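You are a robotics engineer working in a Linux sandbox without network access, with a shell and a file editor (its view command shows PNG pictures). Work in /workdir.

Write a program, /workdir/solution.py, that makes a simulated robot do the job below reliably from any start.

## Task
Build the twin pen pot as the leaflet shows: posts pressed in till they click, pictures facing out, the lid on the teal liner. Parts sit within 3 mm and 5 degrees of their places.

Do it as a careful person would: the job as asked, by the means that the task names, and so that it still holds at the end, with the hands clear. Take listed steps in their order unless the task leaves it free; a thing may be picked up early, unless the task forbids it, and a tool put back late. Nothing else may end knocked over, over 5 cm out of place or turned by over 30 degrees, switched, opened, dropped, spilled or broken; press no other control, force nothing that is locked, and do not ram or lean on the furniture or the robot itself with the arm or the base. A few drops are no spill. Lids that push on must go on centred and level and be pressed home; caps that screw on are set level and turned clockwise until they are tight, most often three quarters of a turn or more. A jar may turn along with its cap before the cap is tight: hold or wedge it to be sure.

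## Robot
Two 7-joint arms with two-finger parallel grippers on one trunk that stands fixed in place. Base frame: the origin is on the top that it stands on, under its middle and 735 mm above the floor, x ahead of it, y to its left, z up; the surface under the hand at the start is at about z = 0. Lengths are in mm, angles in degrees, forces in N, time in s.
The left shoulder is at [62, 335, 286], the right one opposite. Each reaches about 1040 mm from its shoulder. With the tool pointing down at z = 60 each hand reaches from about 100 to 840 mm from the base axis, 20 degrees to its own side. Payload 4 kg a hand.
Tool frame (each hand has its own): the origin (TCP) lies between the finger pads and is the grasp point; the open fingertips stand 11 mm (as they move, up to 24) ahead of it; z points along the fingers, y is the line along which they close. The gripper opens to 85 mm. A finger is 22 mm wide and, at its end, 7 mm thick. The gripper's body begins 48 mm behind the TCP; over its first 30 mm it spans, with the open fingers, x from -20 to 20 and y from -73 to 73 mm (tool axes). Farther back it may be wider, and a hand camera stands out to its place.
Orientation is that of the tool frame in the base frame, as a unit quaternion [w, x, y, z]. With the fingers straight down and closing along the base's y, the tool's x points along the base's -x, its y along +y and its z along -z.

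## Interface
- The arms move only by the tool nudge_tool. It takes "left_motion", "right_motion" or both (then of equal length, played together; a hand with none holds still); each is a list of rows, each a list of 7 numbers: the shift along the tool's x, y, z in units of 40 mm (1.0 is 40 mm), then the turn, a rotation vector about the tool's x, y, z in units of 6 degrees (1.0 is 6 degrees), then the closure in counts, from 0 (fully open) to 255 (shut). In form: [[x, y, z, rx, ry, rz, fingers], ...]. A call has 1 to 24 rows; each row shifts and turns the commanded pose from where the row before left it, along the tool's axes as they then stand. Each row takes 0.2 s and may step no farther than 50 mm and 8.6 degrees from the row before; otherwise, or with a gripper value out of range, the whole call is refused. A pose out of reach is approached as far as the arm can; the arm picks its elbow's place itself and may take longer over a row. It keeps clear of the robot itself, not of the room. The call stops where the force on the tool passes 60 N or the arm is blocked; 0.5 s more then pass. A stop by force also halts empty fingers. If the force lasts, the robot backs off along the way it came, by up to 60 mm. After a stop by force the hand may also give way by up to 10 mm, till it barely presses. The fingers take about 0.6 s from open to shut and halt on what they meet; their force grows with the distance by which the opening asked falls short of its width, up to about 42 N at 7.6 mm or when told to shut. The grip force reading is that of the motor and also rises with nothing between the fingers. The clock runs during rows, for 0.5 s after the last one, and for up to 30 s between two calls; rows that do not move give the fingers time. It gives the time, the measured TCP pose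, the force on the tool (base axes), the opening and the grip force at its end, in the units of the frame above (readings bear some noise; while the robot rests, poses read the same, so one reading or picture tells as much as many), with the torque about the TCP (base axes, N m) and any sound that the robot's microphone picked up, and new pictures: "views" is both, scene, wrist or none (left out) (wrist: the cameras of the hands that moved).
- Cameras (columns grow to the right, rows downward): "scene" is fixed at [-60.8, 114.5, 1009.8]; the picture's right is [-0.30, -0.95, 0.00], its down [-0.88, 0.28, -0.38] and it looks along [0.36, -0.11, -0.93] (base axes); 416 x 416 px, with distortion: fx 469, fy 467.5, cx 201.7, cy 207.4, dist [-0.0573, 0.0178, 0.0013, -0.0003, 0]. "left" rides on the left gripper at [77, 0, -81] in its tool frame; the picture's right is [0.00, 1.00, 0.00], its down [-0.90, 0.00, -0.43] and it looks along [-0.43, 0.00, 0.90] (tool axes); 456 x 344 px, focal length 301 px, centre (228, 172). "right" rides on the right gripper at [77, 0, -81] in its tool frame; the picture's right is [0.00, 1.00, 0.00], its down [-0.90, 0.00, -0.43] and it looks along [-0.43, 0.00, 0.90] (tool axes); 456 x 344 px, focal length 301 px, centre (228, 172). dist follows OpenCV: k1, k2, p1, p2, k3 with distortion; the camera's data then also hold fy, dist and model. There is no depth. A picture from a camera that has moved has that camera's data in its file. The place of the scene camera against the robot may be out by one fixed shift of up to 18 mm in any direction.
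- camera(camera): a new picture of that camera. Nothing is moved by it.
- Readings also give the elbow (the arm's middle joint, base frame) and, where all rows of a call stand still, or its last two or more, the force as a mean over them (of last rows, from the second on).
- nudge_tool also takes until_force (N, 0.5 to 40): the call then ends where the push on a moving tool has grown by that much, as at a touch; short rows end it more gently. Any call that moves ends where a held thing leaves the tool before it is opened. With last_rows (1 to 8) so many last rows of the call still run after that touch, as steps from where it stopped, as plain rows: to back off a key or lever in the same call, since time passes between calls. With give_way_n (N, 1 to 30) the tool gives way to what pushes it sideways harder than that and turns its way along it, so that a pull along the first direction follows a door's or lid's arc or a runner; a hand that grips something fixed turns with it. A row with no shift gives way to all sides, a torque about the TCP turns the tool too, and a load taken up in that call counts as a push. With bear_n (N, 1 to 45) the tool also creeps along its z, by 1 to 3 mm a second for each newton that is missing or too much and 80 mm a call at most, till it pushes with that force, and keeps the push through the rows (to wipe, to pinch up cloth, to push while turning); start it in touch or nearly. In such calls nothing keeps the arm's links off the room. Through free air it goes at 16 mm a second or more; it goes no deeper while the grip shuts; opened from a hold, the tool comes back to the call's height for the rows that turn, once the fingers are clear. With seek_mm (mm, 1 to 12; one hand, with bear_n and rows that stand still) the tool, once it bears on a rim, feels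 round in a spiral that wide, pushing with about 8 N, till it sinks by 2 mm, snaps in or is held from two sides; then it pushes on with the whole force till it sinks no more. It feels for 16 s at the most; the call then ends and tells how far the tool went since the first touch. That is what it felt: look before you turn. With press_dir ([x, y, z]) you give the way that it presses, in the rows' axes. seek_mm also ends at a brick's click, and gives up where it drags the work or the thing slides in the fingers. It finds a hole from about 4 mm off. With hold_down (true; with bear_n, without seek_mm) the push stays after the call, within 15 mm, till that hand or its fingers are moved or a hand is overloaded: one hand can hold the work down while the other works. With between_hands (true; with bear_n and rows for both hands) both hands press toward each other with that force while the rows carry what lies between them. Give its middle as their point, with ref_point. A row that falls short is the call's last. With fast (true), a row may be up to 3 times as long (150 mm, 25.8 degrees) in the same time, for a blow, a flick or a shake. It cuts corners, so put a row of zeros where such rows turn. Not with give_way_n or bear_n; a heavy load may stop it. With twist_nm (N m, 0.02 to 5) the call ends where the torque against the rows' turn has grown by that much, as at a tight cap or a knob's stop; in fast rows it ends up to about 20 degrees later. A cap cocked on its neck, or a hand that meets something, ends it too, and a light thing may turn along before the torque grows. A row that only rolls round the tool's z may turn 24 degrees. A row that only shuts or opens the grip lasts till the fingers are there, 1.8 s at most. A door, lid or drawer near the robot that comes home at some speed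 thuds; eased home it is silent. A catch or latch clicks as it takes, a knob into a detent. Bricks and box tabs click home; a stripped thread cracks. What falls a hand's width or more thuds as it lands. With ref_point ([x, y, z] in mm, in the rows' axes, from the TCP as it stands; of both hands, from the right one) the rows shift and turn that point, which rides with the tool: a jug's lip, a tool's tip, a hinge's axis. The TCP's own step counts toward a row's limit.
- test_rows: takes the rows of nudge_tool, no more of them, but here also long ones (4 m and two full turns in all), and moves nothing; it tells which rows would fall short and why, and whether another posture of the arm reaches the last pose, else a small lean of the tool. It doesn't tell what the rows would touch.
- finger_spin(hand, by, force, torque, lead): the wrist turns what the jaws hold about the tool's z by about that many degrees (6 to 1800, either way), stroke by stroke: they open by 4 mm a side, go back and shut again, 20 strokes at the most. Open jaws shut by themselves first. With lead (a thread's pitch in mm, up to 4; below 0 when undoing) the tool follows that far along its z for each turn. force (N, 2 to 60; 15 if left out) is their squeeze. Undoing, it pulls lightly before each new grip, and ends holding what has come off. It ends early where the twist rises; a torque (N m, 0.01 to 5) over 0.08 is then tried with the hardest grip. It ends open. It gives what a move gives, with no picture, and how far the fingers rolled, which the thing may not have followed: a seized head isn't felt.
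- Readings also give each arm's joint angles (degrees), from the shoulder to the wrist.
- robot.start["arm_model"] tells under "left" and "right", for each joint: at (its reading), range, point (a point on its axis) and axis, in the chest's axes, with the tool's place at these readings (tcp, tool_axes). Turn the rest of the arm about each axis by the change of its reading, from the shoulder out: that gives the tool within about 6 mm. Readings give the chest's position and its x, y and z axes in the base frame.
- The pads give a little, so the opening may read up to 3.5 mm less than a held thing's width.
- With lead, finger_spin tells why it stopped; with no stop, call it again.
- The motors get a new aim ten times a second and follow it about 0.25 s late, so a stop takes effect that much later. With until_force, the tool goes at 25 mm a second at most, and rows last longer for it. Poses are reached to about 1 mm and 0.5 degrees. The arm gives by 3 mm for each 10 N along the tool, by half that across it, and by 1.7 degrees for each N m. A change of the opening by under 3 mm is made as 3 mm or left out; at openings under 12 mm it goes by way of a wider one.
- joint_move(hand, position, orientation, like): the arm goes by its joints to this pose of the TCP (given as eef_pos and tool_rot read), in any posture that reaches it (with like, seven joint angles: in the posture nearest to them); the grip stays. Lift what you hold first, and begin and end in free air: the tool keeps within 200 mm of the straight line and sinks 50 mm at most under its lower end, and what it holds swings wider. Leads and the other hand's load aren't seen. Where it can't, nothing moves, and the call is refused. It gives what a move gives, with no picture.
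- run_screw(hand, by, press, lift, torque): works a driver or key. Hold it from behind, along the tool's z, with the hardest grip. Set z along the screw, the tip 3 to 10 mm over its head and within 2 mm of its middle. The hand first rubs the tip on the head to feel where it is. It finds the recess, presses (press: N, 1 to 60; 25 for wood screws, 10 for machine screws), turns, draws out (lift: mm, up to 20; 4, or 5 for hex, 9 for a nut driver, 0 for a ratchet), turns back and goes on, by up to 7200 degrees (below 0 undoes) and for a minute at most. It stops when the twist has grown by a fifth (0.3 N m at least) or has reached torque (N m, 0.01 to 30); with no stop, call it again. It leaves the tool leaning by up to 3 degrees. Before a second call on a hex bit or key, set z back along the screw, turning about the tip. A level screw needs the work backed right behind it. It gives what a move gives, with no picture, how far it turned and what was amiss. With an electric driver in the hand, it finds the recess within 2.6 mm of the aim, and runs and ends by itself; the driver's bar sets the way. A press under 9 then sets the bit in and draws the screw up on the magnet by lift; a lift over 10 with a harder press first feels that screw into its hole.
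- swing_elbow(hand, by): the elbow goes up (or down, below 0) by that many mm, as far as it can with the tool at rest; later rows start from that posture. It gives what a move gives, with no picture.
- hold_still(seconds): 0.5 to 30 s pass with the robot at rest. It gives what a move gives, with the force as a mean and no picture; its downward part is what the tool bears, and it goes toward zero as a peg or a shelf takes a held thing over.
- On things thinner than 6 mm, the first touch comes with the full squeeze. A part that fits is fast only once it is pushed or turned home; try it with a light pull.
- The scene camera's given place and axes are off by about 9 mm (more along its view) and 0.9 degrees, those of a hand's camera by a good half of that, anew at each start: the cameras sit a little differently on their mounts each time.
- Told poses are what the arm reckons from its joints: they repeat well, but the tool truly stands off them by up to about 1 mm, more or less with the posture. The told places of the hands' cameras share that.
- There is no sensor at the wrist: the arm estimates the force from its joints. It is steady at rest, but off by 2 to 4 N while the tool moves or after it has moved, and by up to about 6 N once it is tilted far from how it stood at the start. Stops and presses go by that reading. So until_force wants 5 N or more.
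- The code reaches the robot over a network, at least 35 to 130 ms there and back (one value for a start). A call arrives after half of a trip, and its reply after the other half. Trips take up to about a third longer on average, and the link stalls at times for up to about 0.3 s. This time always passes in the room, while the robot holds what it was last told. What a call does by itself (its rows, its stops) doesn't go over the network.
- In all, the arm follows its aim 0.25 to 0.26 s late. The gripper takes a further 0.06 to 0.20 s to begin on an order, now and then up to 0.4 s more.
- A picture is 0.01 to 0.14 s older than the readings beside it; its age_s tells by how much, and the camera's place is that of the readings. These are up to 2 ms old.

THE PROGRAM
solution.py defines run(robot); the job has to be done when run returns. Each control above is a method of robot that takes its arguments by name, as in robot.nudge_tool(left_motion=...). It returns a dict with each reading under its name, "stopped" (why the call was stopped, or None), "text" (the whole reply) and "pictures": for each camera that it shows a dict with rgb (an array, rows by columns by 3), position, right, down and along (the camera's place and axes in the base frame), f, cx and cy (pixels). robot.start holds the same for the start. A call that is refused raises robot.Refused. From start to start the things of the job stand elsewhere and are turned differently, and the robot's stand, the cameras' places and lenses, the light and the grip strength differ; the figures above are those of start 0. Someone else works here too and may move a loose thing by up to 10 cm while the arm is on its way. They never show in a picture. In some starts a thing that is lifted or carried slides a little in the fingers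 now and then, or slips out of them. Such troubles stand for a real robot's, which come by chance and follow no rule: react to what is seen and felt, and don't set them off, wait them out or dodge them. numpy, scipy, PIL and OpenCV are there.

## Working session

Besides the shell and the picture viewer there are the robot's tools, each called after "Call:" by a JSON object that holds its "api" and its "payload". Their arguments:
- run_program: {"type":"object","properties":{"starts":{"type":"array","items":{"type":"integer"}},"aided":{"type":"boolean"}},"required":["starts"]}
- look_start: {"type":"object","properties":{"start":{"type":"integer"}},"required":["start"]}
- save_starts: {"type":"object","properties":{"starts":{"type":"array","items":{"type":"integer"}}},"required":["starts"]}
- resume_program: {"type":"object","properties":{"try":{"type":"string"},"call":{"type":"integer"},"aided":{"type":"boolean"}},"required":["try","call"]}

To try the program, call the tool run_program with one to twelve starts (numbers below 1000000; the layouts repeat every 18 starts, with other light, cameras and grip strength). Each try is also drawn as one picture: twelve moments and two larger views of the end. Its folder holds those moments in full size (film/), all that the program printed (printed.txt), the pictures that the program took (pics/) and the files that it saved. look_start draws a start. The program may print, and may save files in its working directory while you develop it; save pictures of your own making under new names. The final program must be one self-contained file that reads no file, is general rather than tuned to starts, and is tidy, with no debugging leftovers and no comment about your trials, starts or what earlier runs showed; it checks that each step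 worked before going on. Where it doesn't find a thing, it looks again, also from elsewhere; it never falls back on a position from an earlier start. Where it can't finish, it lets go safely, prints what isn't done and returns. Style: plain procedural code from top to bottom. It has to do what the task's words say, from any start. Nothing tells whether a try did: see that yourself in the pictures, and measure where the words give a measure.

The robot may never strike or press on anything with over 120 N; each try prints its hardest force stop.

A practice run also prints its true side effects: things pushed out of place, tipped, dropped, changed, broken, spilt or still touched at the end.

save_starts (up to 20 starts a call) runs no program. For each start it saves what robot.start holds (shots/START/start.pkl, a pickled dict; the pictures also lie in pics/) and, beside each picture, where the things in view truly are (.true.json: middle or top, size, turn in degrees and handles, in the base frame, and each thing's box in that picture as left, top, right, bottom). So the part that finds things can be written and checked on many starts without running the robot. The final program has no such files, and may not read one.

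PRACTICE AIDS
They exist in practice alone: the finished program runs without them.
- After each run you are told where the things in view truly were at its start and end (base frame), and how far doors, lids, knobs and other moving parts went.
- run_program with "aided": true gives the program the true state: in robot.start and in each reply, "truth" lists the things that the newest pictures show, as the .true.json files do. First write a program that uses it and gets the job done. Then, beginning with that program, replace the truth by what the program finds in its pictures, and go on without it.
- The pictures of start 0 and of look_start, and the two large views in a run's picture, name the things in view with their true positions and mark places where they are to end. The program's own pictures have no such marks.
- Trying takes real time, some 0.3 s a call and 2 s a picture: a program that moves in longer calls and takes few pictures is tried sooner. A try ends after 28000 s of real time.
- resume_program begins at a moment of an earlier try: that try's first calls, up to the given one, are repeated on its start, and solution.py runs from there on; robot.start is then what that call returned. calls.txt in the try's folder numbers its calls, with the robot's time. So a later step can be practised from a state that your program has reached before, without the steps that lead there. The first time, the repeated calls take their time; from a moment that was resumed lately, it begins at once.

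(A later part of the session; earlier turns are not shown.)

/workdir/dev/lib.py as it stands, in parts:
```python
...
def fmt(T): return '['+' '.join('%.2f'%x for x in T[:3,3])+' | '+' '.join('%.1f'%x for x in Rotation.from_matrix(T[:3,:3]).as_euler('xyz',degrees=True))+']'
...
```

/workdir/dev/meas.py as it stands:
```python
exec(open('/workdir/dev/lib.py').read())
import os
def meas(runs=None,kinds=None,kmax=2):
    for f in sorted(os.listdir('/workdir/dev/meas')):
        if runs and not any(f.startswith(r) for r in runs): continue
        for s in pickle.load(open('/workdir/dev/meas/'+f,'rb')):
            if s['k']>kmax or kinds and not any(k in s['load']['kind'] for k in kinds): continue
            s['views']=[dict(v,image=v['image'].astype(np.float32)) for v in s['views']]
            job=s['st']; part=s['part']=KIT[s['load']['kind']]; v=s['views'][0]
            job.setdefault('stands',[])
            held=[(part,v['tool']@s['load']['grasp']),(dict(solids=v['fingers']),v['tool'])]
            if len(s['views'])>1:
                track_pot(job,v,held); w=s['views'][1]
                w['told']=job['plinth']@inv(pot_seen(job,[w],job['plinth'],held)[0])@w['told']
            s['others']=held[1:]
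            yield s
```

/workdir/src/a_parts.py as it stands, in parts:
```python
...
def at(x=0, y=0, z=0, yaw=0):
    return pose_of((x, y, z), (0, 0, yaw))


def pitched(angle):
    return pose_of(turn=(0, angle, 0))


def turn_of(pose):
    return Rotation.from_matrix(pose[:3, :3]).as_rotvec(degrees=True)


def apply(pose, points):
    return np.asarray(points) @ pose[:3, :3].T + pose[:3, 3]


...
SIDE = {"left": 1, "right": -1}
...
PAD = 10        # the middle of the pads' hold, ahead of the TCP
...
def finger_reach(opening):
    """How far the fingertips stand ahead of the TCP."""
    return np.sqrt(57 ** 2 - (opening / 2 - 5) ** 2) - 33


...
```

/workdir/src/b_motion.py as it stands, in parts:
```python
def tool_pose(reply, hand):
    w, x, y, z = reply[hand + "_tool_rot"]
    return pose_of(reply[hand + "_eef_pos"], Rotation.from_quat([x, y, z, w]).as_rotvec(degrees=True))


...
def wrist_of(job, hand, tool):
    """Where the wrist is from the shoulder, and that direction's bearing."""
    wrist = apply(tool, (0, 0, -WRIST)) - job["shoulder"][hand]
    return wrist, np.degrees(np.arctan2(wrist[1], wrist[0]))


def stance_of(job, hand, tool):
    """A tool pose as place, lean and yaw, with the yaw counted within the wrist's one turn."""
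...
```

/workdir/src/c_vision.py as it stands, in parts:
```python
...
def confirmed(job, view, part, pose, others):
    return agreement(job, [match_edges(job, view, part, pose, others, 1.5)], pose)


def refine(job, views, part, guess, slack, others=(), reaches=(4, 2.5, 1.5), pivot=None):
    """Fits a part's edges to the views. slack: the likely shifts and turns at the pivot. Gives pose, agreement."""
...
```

View /workdir/pics/a.png

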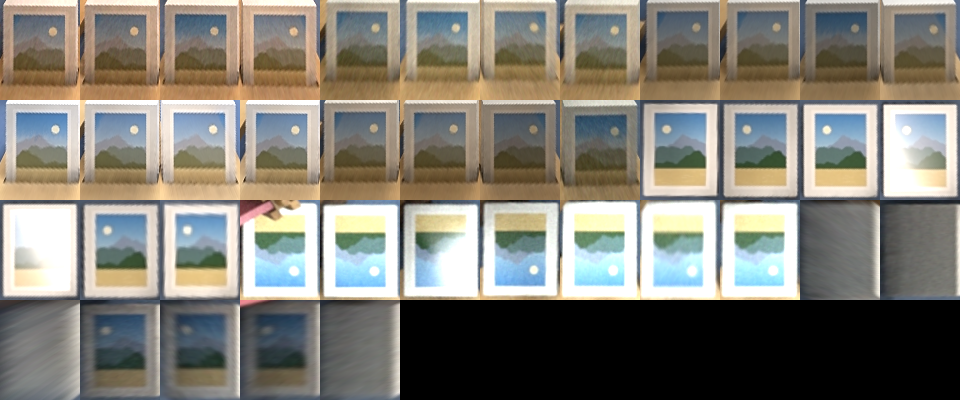

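```bash
cd /workdir && cp -r src src_v2 && cat > /tmp/k.py <<'EOF'
exec(open('/workdir/dev/lib.py').read())
D=pickle.load(open('runs/013_start11/log.pkl','rb')); job=D['job']
print(D['start']['arm_model']['left']['range'], job['arm'])
seen=set()
for name,k,r in D['log']:
    if 'left_eef_pos' not in r: continue
    for hand in SIDE:
        tool=tool_pose(r,hand)
        if tool[2,2]>-0.93 : continue
        key=(hand,*(tool[:3,3]//60))
        if key in seen: continue
        seen.add(key)
        wrist,bearing=wrist_of(job,hand,tool); span=norm(wrist); upper,fore=job['arm']
        rise = np.arcsin(wrist[2] / span) + np.arccos(min((upper ** 2 + span ** 2 - fore ** 2) / (2 * upper * span), 1))
        elbow = apply(at(yaw=bearing), (upper * np.cos(rise), 0, upper * np.sin(rise)))
        f=(wrist-elbow)@tool[:3,:3]
        print(hand,fmt(tool),'twist %.0f'%(stance_of(job,hand,tool)[6]-bearing-180),'roll %.0f'%np.degrees(np.arctan2(f[1],f[0])),'bend %.0f'%np.degrees(np.arccos(f[2]/fore)),r[hand+'_joint angles'])
EOF
python3 /tmp/k.py
```

```text
[[-175.0, 175.0], [-126.0, 126.0], [-175.0, 175.0], [2.0, 145.0], [-175.0, 175.0], [-117.0, 117.0], [-175.0, 175.0]] [420.86 314.39]
left [360.60 539.90 290.20 | 179.9 0.2 -89.8] twist -124 roll -124 bend 71 [-31.5, 9.3, 4.1, 99.5, -0.5, 71.2, 125.5]
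right [376.40 -4.00 354.50 | 179.9 -0.0 179.9] twist 133 roll 133 bend 87 [46.1, 19.4, 0.6, 74.0, -0.2, 86.6, 134.4]
left [360.50 540.00 290.20 | 179.8 0.2 -89.8] twist -124 roll -124 bend 71 [-31.5, 9.3, 4.1, 99.5, -0.5, 71.2, 125.5]
right [359.40 -540.40 289.80 | -179.8 0.0 90.0] twist 125 roll 125 bend 71 [-31.8, 9.3, 4.0, 99.6, -0.6, 71.2, 126.0]
right [345.60 -272.40 312.60 | 179.9 -14.0 65.1] twist 67 roll 71 bend 68 [-19.6, -6.3, -14.9, 112.9, -15.8, 68.9, 75.0]
right [328.10 -161.40 312.30 | 180.0 -13.8 120.1] twist 100 roll 104 bend 76 [-5.7, 4.1, -26.1, 103.5, -12.2, 75.5, 103.0]
right [333.20 26.70 312.10 | 179.8 -13.8 100.0] twist 54 roll 58 bend 67 [20.7, 16.3, -31.8, 90.7, -1.9, 66.1, 49.8]
right [295.90 111.60 160.40 | 179.9 10.3 135.0] twist 67 roll 62 bend 64 [51.0, 39.7, -28.5, 83.7, 28.9, 68.4, 47.7]
right [299.90 53.20 238.60 | 180.0 -20.1 80.0] twist 28 roll 37 bend 41 [27.2, 14.7, -29.6, 109.2, -1.8, 39.7, 26.5]
right [328.70 103.40 160.50 | 179.8 11.8 10.4] twist -44 roll -40 bend 72 [49.6, 41.0, -6.7, 75.9, -3.9, 71.8, -43.2]
right [283.20 132.10 170.00 | -180.0 -17.9 -55.4] twist -129 roll -133 bend 77 [82.7, 42.6, 19.2, 73.7, 2.2, 75.1, -123.3]
left [342.60 272.90 313.10 | -179.8 -14.2 -65.3] twist -67 roll -71 bend 68 [-20.8, -6.8, -15.5, 113.2, -16.2, 69.1, 75.8]
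left [327.90 162.00 312.70 | -179.8 -14.4 -119.9] twist -101 roll -105 bend 76 [-6.8, 4.1, -26.5, 103.6, -12.8, 75.5, 103.7]
left [332.60 -27.00 310.90 | 179.6 -13.7 -100.1] twist -55 roll -59 bend 68 [20.3, 16.8, -32.3, 90.4, -1.9, 66.6, 50.0]
left [302.00 85.00 158.20 | -179.6 10.0 -134.8] twist -80 roll -70 bend 47 [29.7, 20.7, -31.1, 117.1, 26.8, 50.4, 57.2]
left [305.80 140.30 235.30 | 180.0 -19.9 -79.9] twist -58 roll -73 bend 47 [-2.4, -1.5, -22.0, 126.3, -24.4, 47.6, 75.8]
left [288.80 62.30 166.70 | 179.8 -17.5 55.0] twist 118 roll 130 bend 57 [69.2, 21.7, 8.2, 111.6, 15.6, 55.8, -126.1]
left [280.80 329.50 148.50 | -179.7 8.1 0.5] twist 2 roll 2 bend 47 [-27.0, 11.9, -31.2, 131.2, 7.9, 47.2, -10.4]
left [280.30 327.60 84.50 | 179.9 8.1 -0.5] twist 1 roll 1 bend 31 [-20.2, 22.4, -25.7, 136.8, 16.8, 32.0, -18.9]
left [340.20 33.50 220.90 | 179.9 8.0 -0.5] twist 43 roll 40 bend 68 [14.4, 28.4, -41.6, 94.4, 12.8, 69.0, -57.9]
left [341.30 35.30 116.10 | -180.0 8.1 -1.0] twist 42 roll 37 bend 51 [18.2, 36.7, -36.1, 103.1, 18.3, 52.9, -60.4]
left [343.40 34.70 156.70 | 180.0 8.0 -0.5] twist 42 roll 39 bend 58 [16.7, 33.2, -37.9, 100.0, 15.8, 59.1, -59.2]
left [334.60 327.60 156.30 | -179.9 -0.2 -90.0] twist -89 roll -89 bend 41 [-57.0, 26.6, -74.9, 128.0, 34.2, 49.8, 50.3]
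left [334.00 327.70 83.10 | 179.9 -0.1 -90.3] twist -89 roll -89 bend 24 [-41.8, 33.3, -57.1, 134.3, 49.6, 37.1, 36.8]
left [278.20 33.60 230.80 | -179.9 -0.2 -90.1] twist -36 roll -36 bend 60 [6.9, 25.0, -64.2, 105.5, 24.8, 64.9, 10.4]
left [279.30 33.40 113.30 | -179.9 -0.2 -89.2] twist -35 roll -35 bend 38 [17.4, 34.7, -51.2, 116.2, 37.5, 46.6, -1.5]
left [279.10 33.00 165.50 | 179.8 0.0 -89.0] twist -35 roll -35 bend 49 [13.4, 29.7, -56.1, 111.7, 30.0, 54.8, 5.0]
left [335.10 279.50 156.60 | 179.7 0.0 -89.8] twist -78 roll -78 bend 42 [-43.1, 23.4, -68.0, 126.9, 29.4, 48.2, 46.0]
left [334.80 280.20 85.30 | -179.8 -0.2 -90.8] twist -80 roll -80 bend 25 [-29.1, 30.7, -51.9, 133.6, 44.8, 34.5, 32.9]
left [341.50 98.30 232.40 | -179.8 -0.2 -90.3] twist -50 roll -50 bend 60 [-7.5, 24.1, -63.7, 105.8, 23.9, 64.8, 25.6]
left [342.40 98.50 117.20 | -179.9 -0.1 -89.4] twist -49 roll -49 bend 39 [2.4, 34.2, -52.4, 116.6, 37.4, 47.3, 12.7]
left [280.60 278.70 157.00 | 179.5 7.8 -90.0] twist -66 roll -59 bend 44 [-33.9, 14.7, -65.4, 133.1, 26.8, 48.6, 39.4]
left [279.30 279.20 85.40 | 179.9 8.0 -90.5] twist -66 roll -50 bend 25 [-14.3, 25.9, -48.0, 140.5, 47.8, 36.0, 16.3]
left [276.10 97.30 231.50 | 179.9 8.0 -90.4] twist -38 roll -35 bend 66 [-77.0, -25.3, -105.3, 108.3, -18.6, 69.8, 68.7]
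left [277.60 96.30 117.00 | 179.7 8.3 -89.6] twist -37 roll -32 bend 45 [-87.9, -36.5, -116.6, 118.5, -32.2, 53.3, 78.8]
left [281.00 232.30 157.20 | 179.9 8.3 -7.3] twist 15 roll 13 bend 50 [-101.2, -37.0, -90.4, 126.7, -37.4, 67.7, 39.9]
left [279.70 232.30 84.60 | -179.9 7.9 -0.7] twist 21 roll 16 bend 32 [-110.8, -44.6, -101.4, 133.3, -51.4, 59.1, 45.6]
left [340.90 161.00 116.00 | -179.9 7.8 -0.2] twist 28 roll 24 bend 45 [-106.3, -48.9, -100.4, 116.5, -50.3, 72.2, 29.5]
left [342.10 159.80 167.60 | -180.0 7.9 0.2] twist 29 roll 26 bend 55 [-103.2, -44.5, -95.1, 112.1, -44.1, 78.1, 24.6]
left [335.50 231.60 157.40 | -179.9 -0.2 90.0] twist 111 roll 111 bend 43 [-105.9, -58.8, -72.4, 124.9, -54.7, 85.0, -35.7]
left [334.30 232.00 84.40 | -179.9 -0.2 90.0] twist 111 roll 111 bend 26 [-109.7, -65.3, -82.0, 131.0, -65.9, 79.5, -29.7]
left [276.50 159.90 231.20 | -179.8 -0.4 89.5] twist 129 roll 129 bend 59 [-87.2, -59.6, -57.0, 119.1, -46.8, 99.3, -50.2]
left [276.90 160.60 114.90 | -179.9 -0.4 90.0] twist 129 roll 130 bend 32 [-91.0, -69.4, -70.1, 131.4, -61.3, 90.1, -43.9]
left [277.30 161.40 167.40 | 179.9 -0.4 90.4] twist 130 roll 130 bend 44 [-88.9, -64.1, -64.0, 126.7, -53.8, 93.0, -47.7]
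left [359.10 540.50 289.70 | -179.8 0.1 90.3] twist 56 roll 56 bend 71 [-160.4, -34.4, -87.2, 97.7, -34.3, 85.4, -13.3]
right [382.30 -262.60 156.20 | -179.7 0.0 -90.2] twist -103 roll -103 bend 44 [53.4, 20.0, 53.4, 122.3, -22.0, 47.3, -76.6]
right [383.70 -262.20 107.90 | 179.7 -0.2 -90.5] twist -103 roll -103 bend 35 [47.0, 26.6, 47.1, 125.3, -30.2, 40.3, -69.6]
right [308.90 160.70 214.00 | -179.9 0.3 -0.1] twist -64 roll -63 bend 72 [75.4, 37.7, 23.5, 72.3, -15.1, 73.1, -52.0]
right [309.60 160.30 169.50 | -180.0 -0.9 -0.3] twist -64 roll -65 bend 64 [76.9, 40.0, 24.5, 77.1, -16.1, 65.9, -51.4]
right [309.00 161.20 105.20 | 180.0 -0.9 0.2] twist -64 roll -64 bend 56 [76.1, 44.4, 22.4, 81.6, -17.5, 57.0, -49.8]
right [322.30 -261.70 157.90 | 179.4 0.1 90.1] twist 74 roll 74 bend 41 [-3.0, 9.1, -19.8, 129.8, 5.0, 41.2, 69.9]
right [324.30 -262.00 106.40 | -179.7 -0.2 89.9] twist 75 roll 75 bend 30 [-0.3, 17.6, -17.4, 133.5, 10.0, 30.3, 64.9]
right [310.30 96.60 213.20 | -179.5 -0.0 0.1] twist -60 roll -60 bend 65 [66.3, 29.4, 11.0, 85.3, -6.1, 65.6, -54.1]
right [310.10 97.10 104.50 | 179.8 -0.5 -0.8] twist -61 roll -62 bend 49 [67.0, 37.6, 11.2, 93.6, -8.3, 49.5, -53.4]
right [445.80 -261.70 158.00 | -179.9 0.1 -89.9] twist -101 roll -100 bend 48 [38.3, 24.7, 38.9, 110.9, -19.8, 51.1, -79.2]
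right [444.30 -262.00 107.30 | -179.9 0.1 -89.8] twist -100 roll -100 bend 39 [35.0, 29.8, 35.1, 114.8, -25.0, 42.8, -74.6]
right [308.30 32.60 212.00 | -180.0 0.2 0.0] twist -56 roll -56 bend 61 [65.0, 23.1, 13.7, 96.2, -6.3, 61.5, -49.4]
right [309.60 33.50 170.70 | -179.8 -0.2 -0.6] twist -57 roll -57 bend 54 [64.6, 26.1, 13.1, 100.1, -7.0, 54.3, -49.3]
right [309.50 33.40 105.00 | 179.9 0.3 -1.0] twist -57 roll -57 bend 44 [63.1, 32.3, 11.5, 104.4, -9.0, 44.4, -47.8]
right [369.20 -179.20 144.30 | 179.6 0.2 90.0] twist 63 roll 62 bend 42 [21.2, 18.3, -6.1, 119.4, 3.4, 42.2, 60.5]
right [444.70 -171.30 156.40 | 180.0 -0.2 90.2] twist 67 roll 67 bend 50 [19.3, 24.8, -3.9, 105.3, 1.9, 49.9, 66.0]
right [443.90 -170.50 106.40 | 180.0 -0.2 90.2] twist 67 roll 67 bend 41 [19.5, 29.7, -3.8, 108.9, 2.6, 41.4, 65.3]
right [276.50 128.20 214.00 | -179.8 -0.4 90.0] twist 25 roll 25 bend 67 [57.8, 31.6, -10.7, 81.8, 5.6, 66.9, 20.9]
right [277.50 129.80 105.30 | 179.7 -0.2 90.9] twist 25 roll 25 bend 51 [59.4, 39.3, -8.6, 90.2, 7.3, 50.7, 20.3]
right [309.50 -179.90 143.80 | -179.9 -0.1 90.0] twist 58 roll 58 bend 39 [23.6, 13.0, -8.3, 127.8, 2.7, 39.4, 56.2]
right [384.60 -170.60 107.10 | -179.9 -0.1 90.0] twist 63 roll 63 bend 37 [22.6, 24.7, -4.3, 118.7, 2.8, 36.8, 61.3]
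right [277.10 65.70 213.40 | 180.0 0.2 90.0] twist 28 roll 28 bend 63 [52.8, 25.1, -12.0, 93.0, 5.7, 62.5, 23.6]
right [278.00 64.80 110.20 | 179.9 -0.4 90.8] twist 29 roll 29 bend 45 [53.3, 33.2, -11.1, 102.0, 8.4, 45.3, 22.3]
right [249.70 -159.90 155.70 | 180.0 0.3 -90.0] twist -133 roll -133 bend 41 [64.8, 6.6, 26.0, 133.4, -4.8, 40.7, -125.4]
right [324.80 -170.90 107.10 | -180.0 -0.2 -90.4] twist -123 roll -123 bend 32 [53.1, 20.7, 28.1, 128.9, -17.1, 33.9, -102.6]
right [360.60 -539.50 287.10 | 179.9 -0.4 90.5] twist 126 roll 126 bend 71 [-18.9, 9.6, 19.5, 100.2, -3.7, 71.0, 129.9]
left [189.50 -160.40 157.50 | 179.8 0.0 -89.7] twist -14 roll -14 bend 59 [-90.6, -37.2, -151.6, 86.3, -19.3, 61.5, 33.1]
left [264.30 -170.00 157.40 | 179.8 0.1 -90.3] twist -22 roll -22 bend 63 [-98.4, -41.4, -150.2, 78.5, -21.3, 65.8, 41.2]
left [263.20 -170.10 107.00 | 179.8 0.1 -90.3] twist -22 roll -22 bend 56 [-99.2, -44.8, -152.2, 82.1, -22.7, 58.9, 42.4]
left [263.10 -169.90 189.10 | 179.8 -0.0 -90.5] twist -22 roll -22 bend 67 [-98.0, -39.4, -149.3, 76.1, -20.3, 69.9, 40.3]
```

```bash
cd /workdir && cat > src/d_hand.py <<'EOF'

def cross_edges(part, grasp):
    """The part with only the edges that lie across the fingers: they show how far it has slid."""
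    keep = abs(part["ways"] @ grasp[2, :3]) < 0.7
    return dict(part, **{key: part[key][keep] for key in ("points", "ways", "weights")})


def grasp_seen(job, views, load, others):
    """The pose of the held part in the tool's frame. The first view is that of the hand which holds it."""
    part, grasp, doubt = load["part"], load["grasp"], load["doubt"]
    tool = views[0]["tool"]
    slack = [0.4 + doubt, 0.3, 0.7, 0.3, 0.1 + 1.5 * doubt, 1]
    overlap = finger_reach(load["width"]) - apply(grasp, part["solids"].reshape(-1, 3))[:, 2].min()
    fits = []
    for depth in np.arange(-4, overlap, 2):
        pose = refine(job, views, part, tool @ at(z=depth) @ grasp, slack, others, (3, 2, 1.5), tool @ at(z=PAD))[0]
        merit = sum(confirmed(job, view, edges, pose, others) for view in views for edges in (part, cross_edges(part, grasp)))
        fits.append((merit + 0.1 * (depth == 0), inv(tool) @ pose))
    return max(fits, key=lambda fit: fit[0])[1]

EOF
cat > dev/t_grasp.py <<'EOF'
exec(open('/workdir/dev/meas.py').read())
import sys
doubt=float(sys.argv[1]); R=[]; rng=np.random.default_rng(0)
for s in meas(sys.argv[3:]):
    part=s['part']
    if 'panel' in s['load']['kind'] and len(s['views'])<2: continue
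    G=s['G0']; mid=part['bounds'].mean(0); foot=(0,0,part['bounds'][0,2])
    ref=grasp_seen(s['st'],s['views'],dict(part=part,grasp=G,doubt=0,width=part['width']),s['others'])
    est=ref
    if doubt:
        G2=at(rng.normal()*doubt,0,rng.normal()*doubt+PAD)@pitched(rng.normal()*1.5*doubt)@at(z=-PAD)@G
        est=grasp_seen(s['st'],s['views'],dict(part=part,grasp=G2,doubt=doubt,width=part['width']),s['others'])
    R.append((s['run'],s['n'],s['load']['kind'],s['true'],apply(est,mid)-apply(G,mid),apply(est,foot)-apply(ref,foot),turn_of(est@inv(G))[1]))
pickle.dump(R,open(sys.argv[2],'wb'))
EOF
cat > dev/t_grasp.sh <<'EOF'
export OMP_NUM_THREADS=1; cd /workdir
(python3 dev/t_grasp.py $1 /tmp/g0.pkl 012 013_start9 013_start8 & python3 dev/t_grasp.py $1 /tmp/g1.pkl 013_start1 013_start7; wait)
python3 - <<'PY'
import pickle,numpy as np
np.set_printoptions(precision=2,suppress=True,linewidth=170)
R=pickle.load(open('/tmp/g0.pkl','rb'))+pickle.load(open('/tmp/g1.pkl','rb'))
for k in sorted({r[2] for r in R}):
    E=np.array([np.r_[r[4]-r[3],r[5][0],r[6]] for r in R if r[2]==k]); print('%-14s'%k,len(E),'mean',E.mean(0),'sd',E.std(0),'max',abs(E).max(0))
for r in R:
    if abs(r[4]-r[3])[2]>2 or abs(r[5][0])>1.5: print(r)
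PY
EOF
bash dev/t_grasp.sh 0; bash dev/t_grasp.sh 1
```

```text
lid            8 mean [-0.08  0.53  0.19  0.   -0.01] sd [0.76 0.54 0.6  0.   0.01] max [1.37 1.31 1.   0.   0.02]
picture panel  10 mean [-0.13 -0.04 -0.47  0.   -0.04] sd [0.37 0.75 0.52 0.   0.06] max [0.66 1.36 1.04 0.   0.13]
pink panel     25 mean [-0.1  -0.04 -0.47  0.   -0.04] sd [0.56 0.58 0.72 0.   0.05] max [1.16 1.32 2.72 0.   0.12]
post           122 mean [-0.59  0.11  0.72  0.    0.02] sd [0.72 0.66 0.59 0.   0.05] max [2.69 1.8  1.93 0.   0.13]
red liner      8 mean [-0.17  0.15  0.17  0.   -0.14] sd [0.49 0.53 0.39 0.   0.04] max [0.88 1.04 0.92 0.   0.22]
teal liner     8 mean [-0.21  0.39 -0.01  0.   -0.09] sd [0.69 0.53 0.21 0.   0.03] max [1.06 1.19 0.4  0.   0.14]
top frame      8 mean [-0.26  0.06  0.29  0.   -0.05] sd [0.64 0.45 0.41 0.   0.06] max [1.02 0.9  0.73 0.   0.1 ]
('013_start14', 127, 'pink panel', array([ 0.59, -0.04,  6.29]), array([ 0.4 , -0.63,  3.57]), array([0., 0., 0.]), np.float64(-0.07654660068167926))
lid            8 mean [0.11 0.54 0.14 0.2  0.04] sd [0.84 0.52 0.56 0.23 0.82] max [1.69 1.31 1.04 0.47 1.94]
picture panel  10 mean [-0.22  0.   -0.73 -0.23 -0.27] sd [0.87 0.82 0.72 1.08 0.65] max [2.18 1.76 1.64 3.14 1.9 ]
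pink panel     25 mean [ 0.03 -0.13  0.01 -0.01 -0.27] sd [0.71 0.61 2.86 0.62 0.56] max [ 1.69  1.33 13.65  1.47  1.32]
post           122 mean [-0.64  0.11  0.97  0.2   0.36] sd [0.97 0.66 0.79 0.84 0.52] max [4.01 1.74 3.08 3.06 2.16]
red liner      8 mean [-0.16  0.03  0.48  0.28  0.2 ] sd [1.13 0.56 1.3  1.2  0.87] max [2.11 1.04 3.68 2.29 2.22]
teal liner     8 mean [-0.23  0.39 -0.03 -0.07 -0.15] sd [0.69 0.53 0.22 0.02 0.04] max [1.1  1.19 0.46 0.11 0.23]
top frame      8 mean [-0.28  0.06  0.25 -0.02 -0.18] sd [0.64 0.45 0.46 0.03 0.22] max [1.04 0.9  0.73 0.08 0.62]
('012_start2', 43, 'post', array([ 0.25, -0.12,  0.02]), array([ 0.73,  0.6 , -0.3 ]), array([ 2.42, -0.06, -0.42]), np.float64(1.6635963326482794))
('012_start2', 45, 'post', array([ 0.08, -0.34,  0.34]), array([-0.02,  0.54,  0.03]), array([ 1.6 ,  0.2 , -0.16]), np.float64(1.2072333468090704))
('012_start3', 93, 'post', array([-1.15,  0.04, -0.47]), array([ 0.41,  0.15, -0.03]), array([ 1.83,  0.12, -0.16]), np.float64(1.250697111962168))
('012_start3', 95, 'post', array([-0.75,  0.24, -0.86]), array([-1.73,  0.04,  2.21]), array([-0.65, -0.09,  1.87]), np.float64(0.9038742344501128))
('012_start3', 253, 'red liner', array([-0.9 ,  0.47, -0.38]), array([ 1.21, -0.1 , -1.03]), array([ 2.29, -0.63, -1.16]), np.float64(0.7333489351042821))
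('012_start4', 99, 'post', array([ 0.18,  0.1 , -0.69]), array([0.76, 0.7 , 0.35]), array([ 2.79, -0.05, -0.24]), np.float64(1.836061786993842))
('012_start4', 101, 'post', array([-0.47,  0.35, -0.49]), array([0.49, 0.69, 0.34]), array([ 2.63,  0.21, -0.04]), np.float64(1.8336269730329184))
('012_start5', 245, 'red liner', array([-0.19,  0.68, -0.34]), array([-2.22,  0.42,  3.34]), array([-1.22, -0.48,  3.55]), np.float64(0.48177235837012167))
('012_start6', 250, 'red liner', array([0.22, 0.13, 0.53]), array([0.13, 0.55, 1.05]), array([ 2.27, -0.09,  0.29]), np.float64(2.2175825071752118))
('013_start8', 23, 'post', array([-1.06,  0.06, -0.74]), array([ 1.03,  0.23, -0.78]), array([ 3.06,  0.15, -0.66]), np.float64(1.6814376497538361))
('013_start8', 54, 'post', array([-0.72, -0.99, -0.6 ]), array([ 0.24, -0.34, -0.09]), array([ 1.58,  0.08, -0.17]), np.float64(1.0512085667673443))
('013_start9', 55, 'post', array([0.38, 0.17, 0.46]), array([ 1.2 ,  0.01, -1.59]), array([ 1.09, -0.21, -2.32]), np.float64(-0.8105923499316153))
('013_start9', 166, 'picture panel', array([ 0.24, -0.3 , -0.35]), array([-1.94, -0.11, -0.45]), array([-3.14, -0.05,  0.24]), np.float64(-1.9021288044340015))
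('013_start10', 51, 'post', array([-0.72, -0.32, -1.33]), array([-1.86,  0.6 ,  0.43]), array([-2.03,  0.22,  0.96]), np.float64(-0.7791189039597797))
('013_start10', 92, 'post', array([-0.87,  0.16, -1.74]), array([ 0.74, -0.4 , -0.58]), array([ 1.85,  0.2 , -0.63]), np.float64(0.7856132569700143))
('013_start11', 53, 'post', array([ 0.4 , -0.11, -0.65]), array([1.03, 0.94, 0.16]), array([ 2.92,  0.25, -0.66]), np.float64(1.51360383370487))
('013_start11', 67, 'post', array([ 0.03, -0.17, -0.36]), array([ 0.89,  1.11, -0.49]), array([ 2.74,  0.19, -1.07]), np.float64(1.3676990443532475))
('013_start11', 81, 'post', array([ 1.18, -0.05, -0.88]), array([ 1.21, -0.14, -0.62]), array([ 1.69,  0.03, -0.8 ]), np.float64(0.6845754065008787))
('013_start12', 23, 'post', array([-0.23, -0.47, -1.74]), array([-0.41, -0.07,  0.27]), array([ 0.67, -0.  ,  0.21]), np.float64(0.7744798774030701))
('013_start12', 25, 'post', array([-0.15,  0.53, -1.85]), array([-0.57,  0.12,  0.72]), array([0.15, 0.09, 0.73]), np.float64(0.8519834574316764))
('013_start12', 42, 'post', array([ 0.18, -0.41, -1.1 ]), array([-1.18, -1.04,  1.39]), array([-0.29, -0.21,  0.84]), np.float64(0.5186636596193425))
('013_start12', 55, 'post', array([ 0.2 , -0.05, -1.18]), array([-0.04, -0.84,  0.84]), array([0.96, 0.42, 0.41]), np.float64(0.8491622880366468))
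('013_start12', 67, 'post', array([-0.25, -0.41, -0.76]), array([ 0.23, -0.89,  1.03]), array([2.6 , 0.27, 0.39]), np.float64(2.1613456779942))
('013_start12', 69, 'post', array([ 0.03, -0.28, -1.05]), array([-1.14, -1.08,  1.35]), array([-0.4 , -0.08,  0.71]), np.float64(0.2811635903179585))
('013_start14', 23, 'post', array([ 1.39,  0.01, -0.97]), array([ 1.41, -0.29, -0.82]), array([ 2.19,  0.03, -0.78]), np.float64(1.2382384557260988))
('013_start14', 90, 'post', array([ 0.32,  0.3 , -0.51]), array([-1.61,  0.54,  1.6 ]), array([-0.45,  0.03,  1.03]), np.float64(0.40191646105487044))
('013_start14', 108, 'pink panel', array([ 1.38, -0.16,  0.28]), array([ 1.21, -0.76, 13.94]), array([ 1.25, -0.74, 14.86]), np.float64(0.5712943960469494))
('013_start14', 127, 'pink panel', array([ 0.59, -0.04,  6.29]), array([ 0.68, -0.57,  3.91]), array([-0.32,  0.06,  0.34]), np.float64(-1.086760542841488))
('013_start16', 73, 'post', array([ 2.04,  0.34, -0.99]), array([-1.98,  0.86,  1.21]), array([-1.54, -0.02,  1.07]), np.float64(-0.27603251271567775))
```

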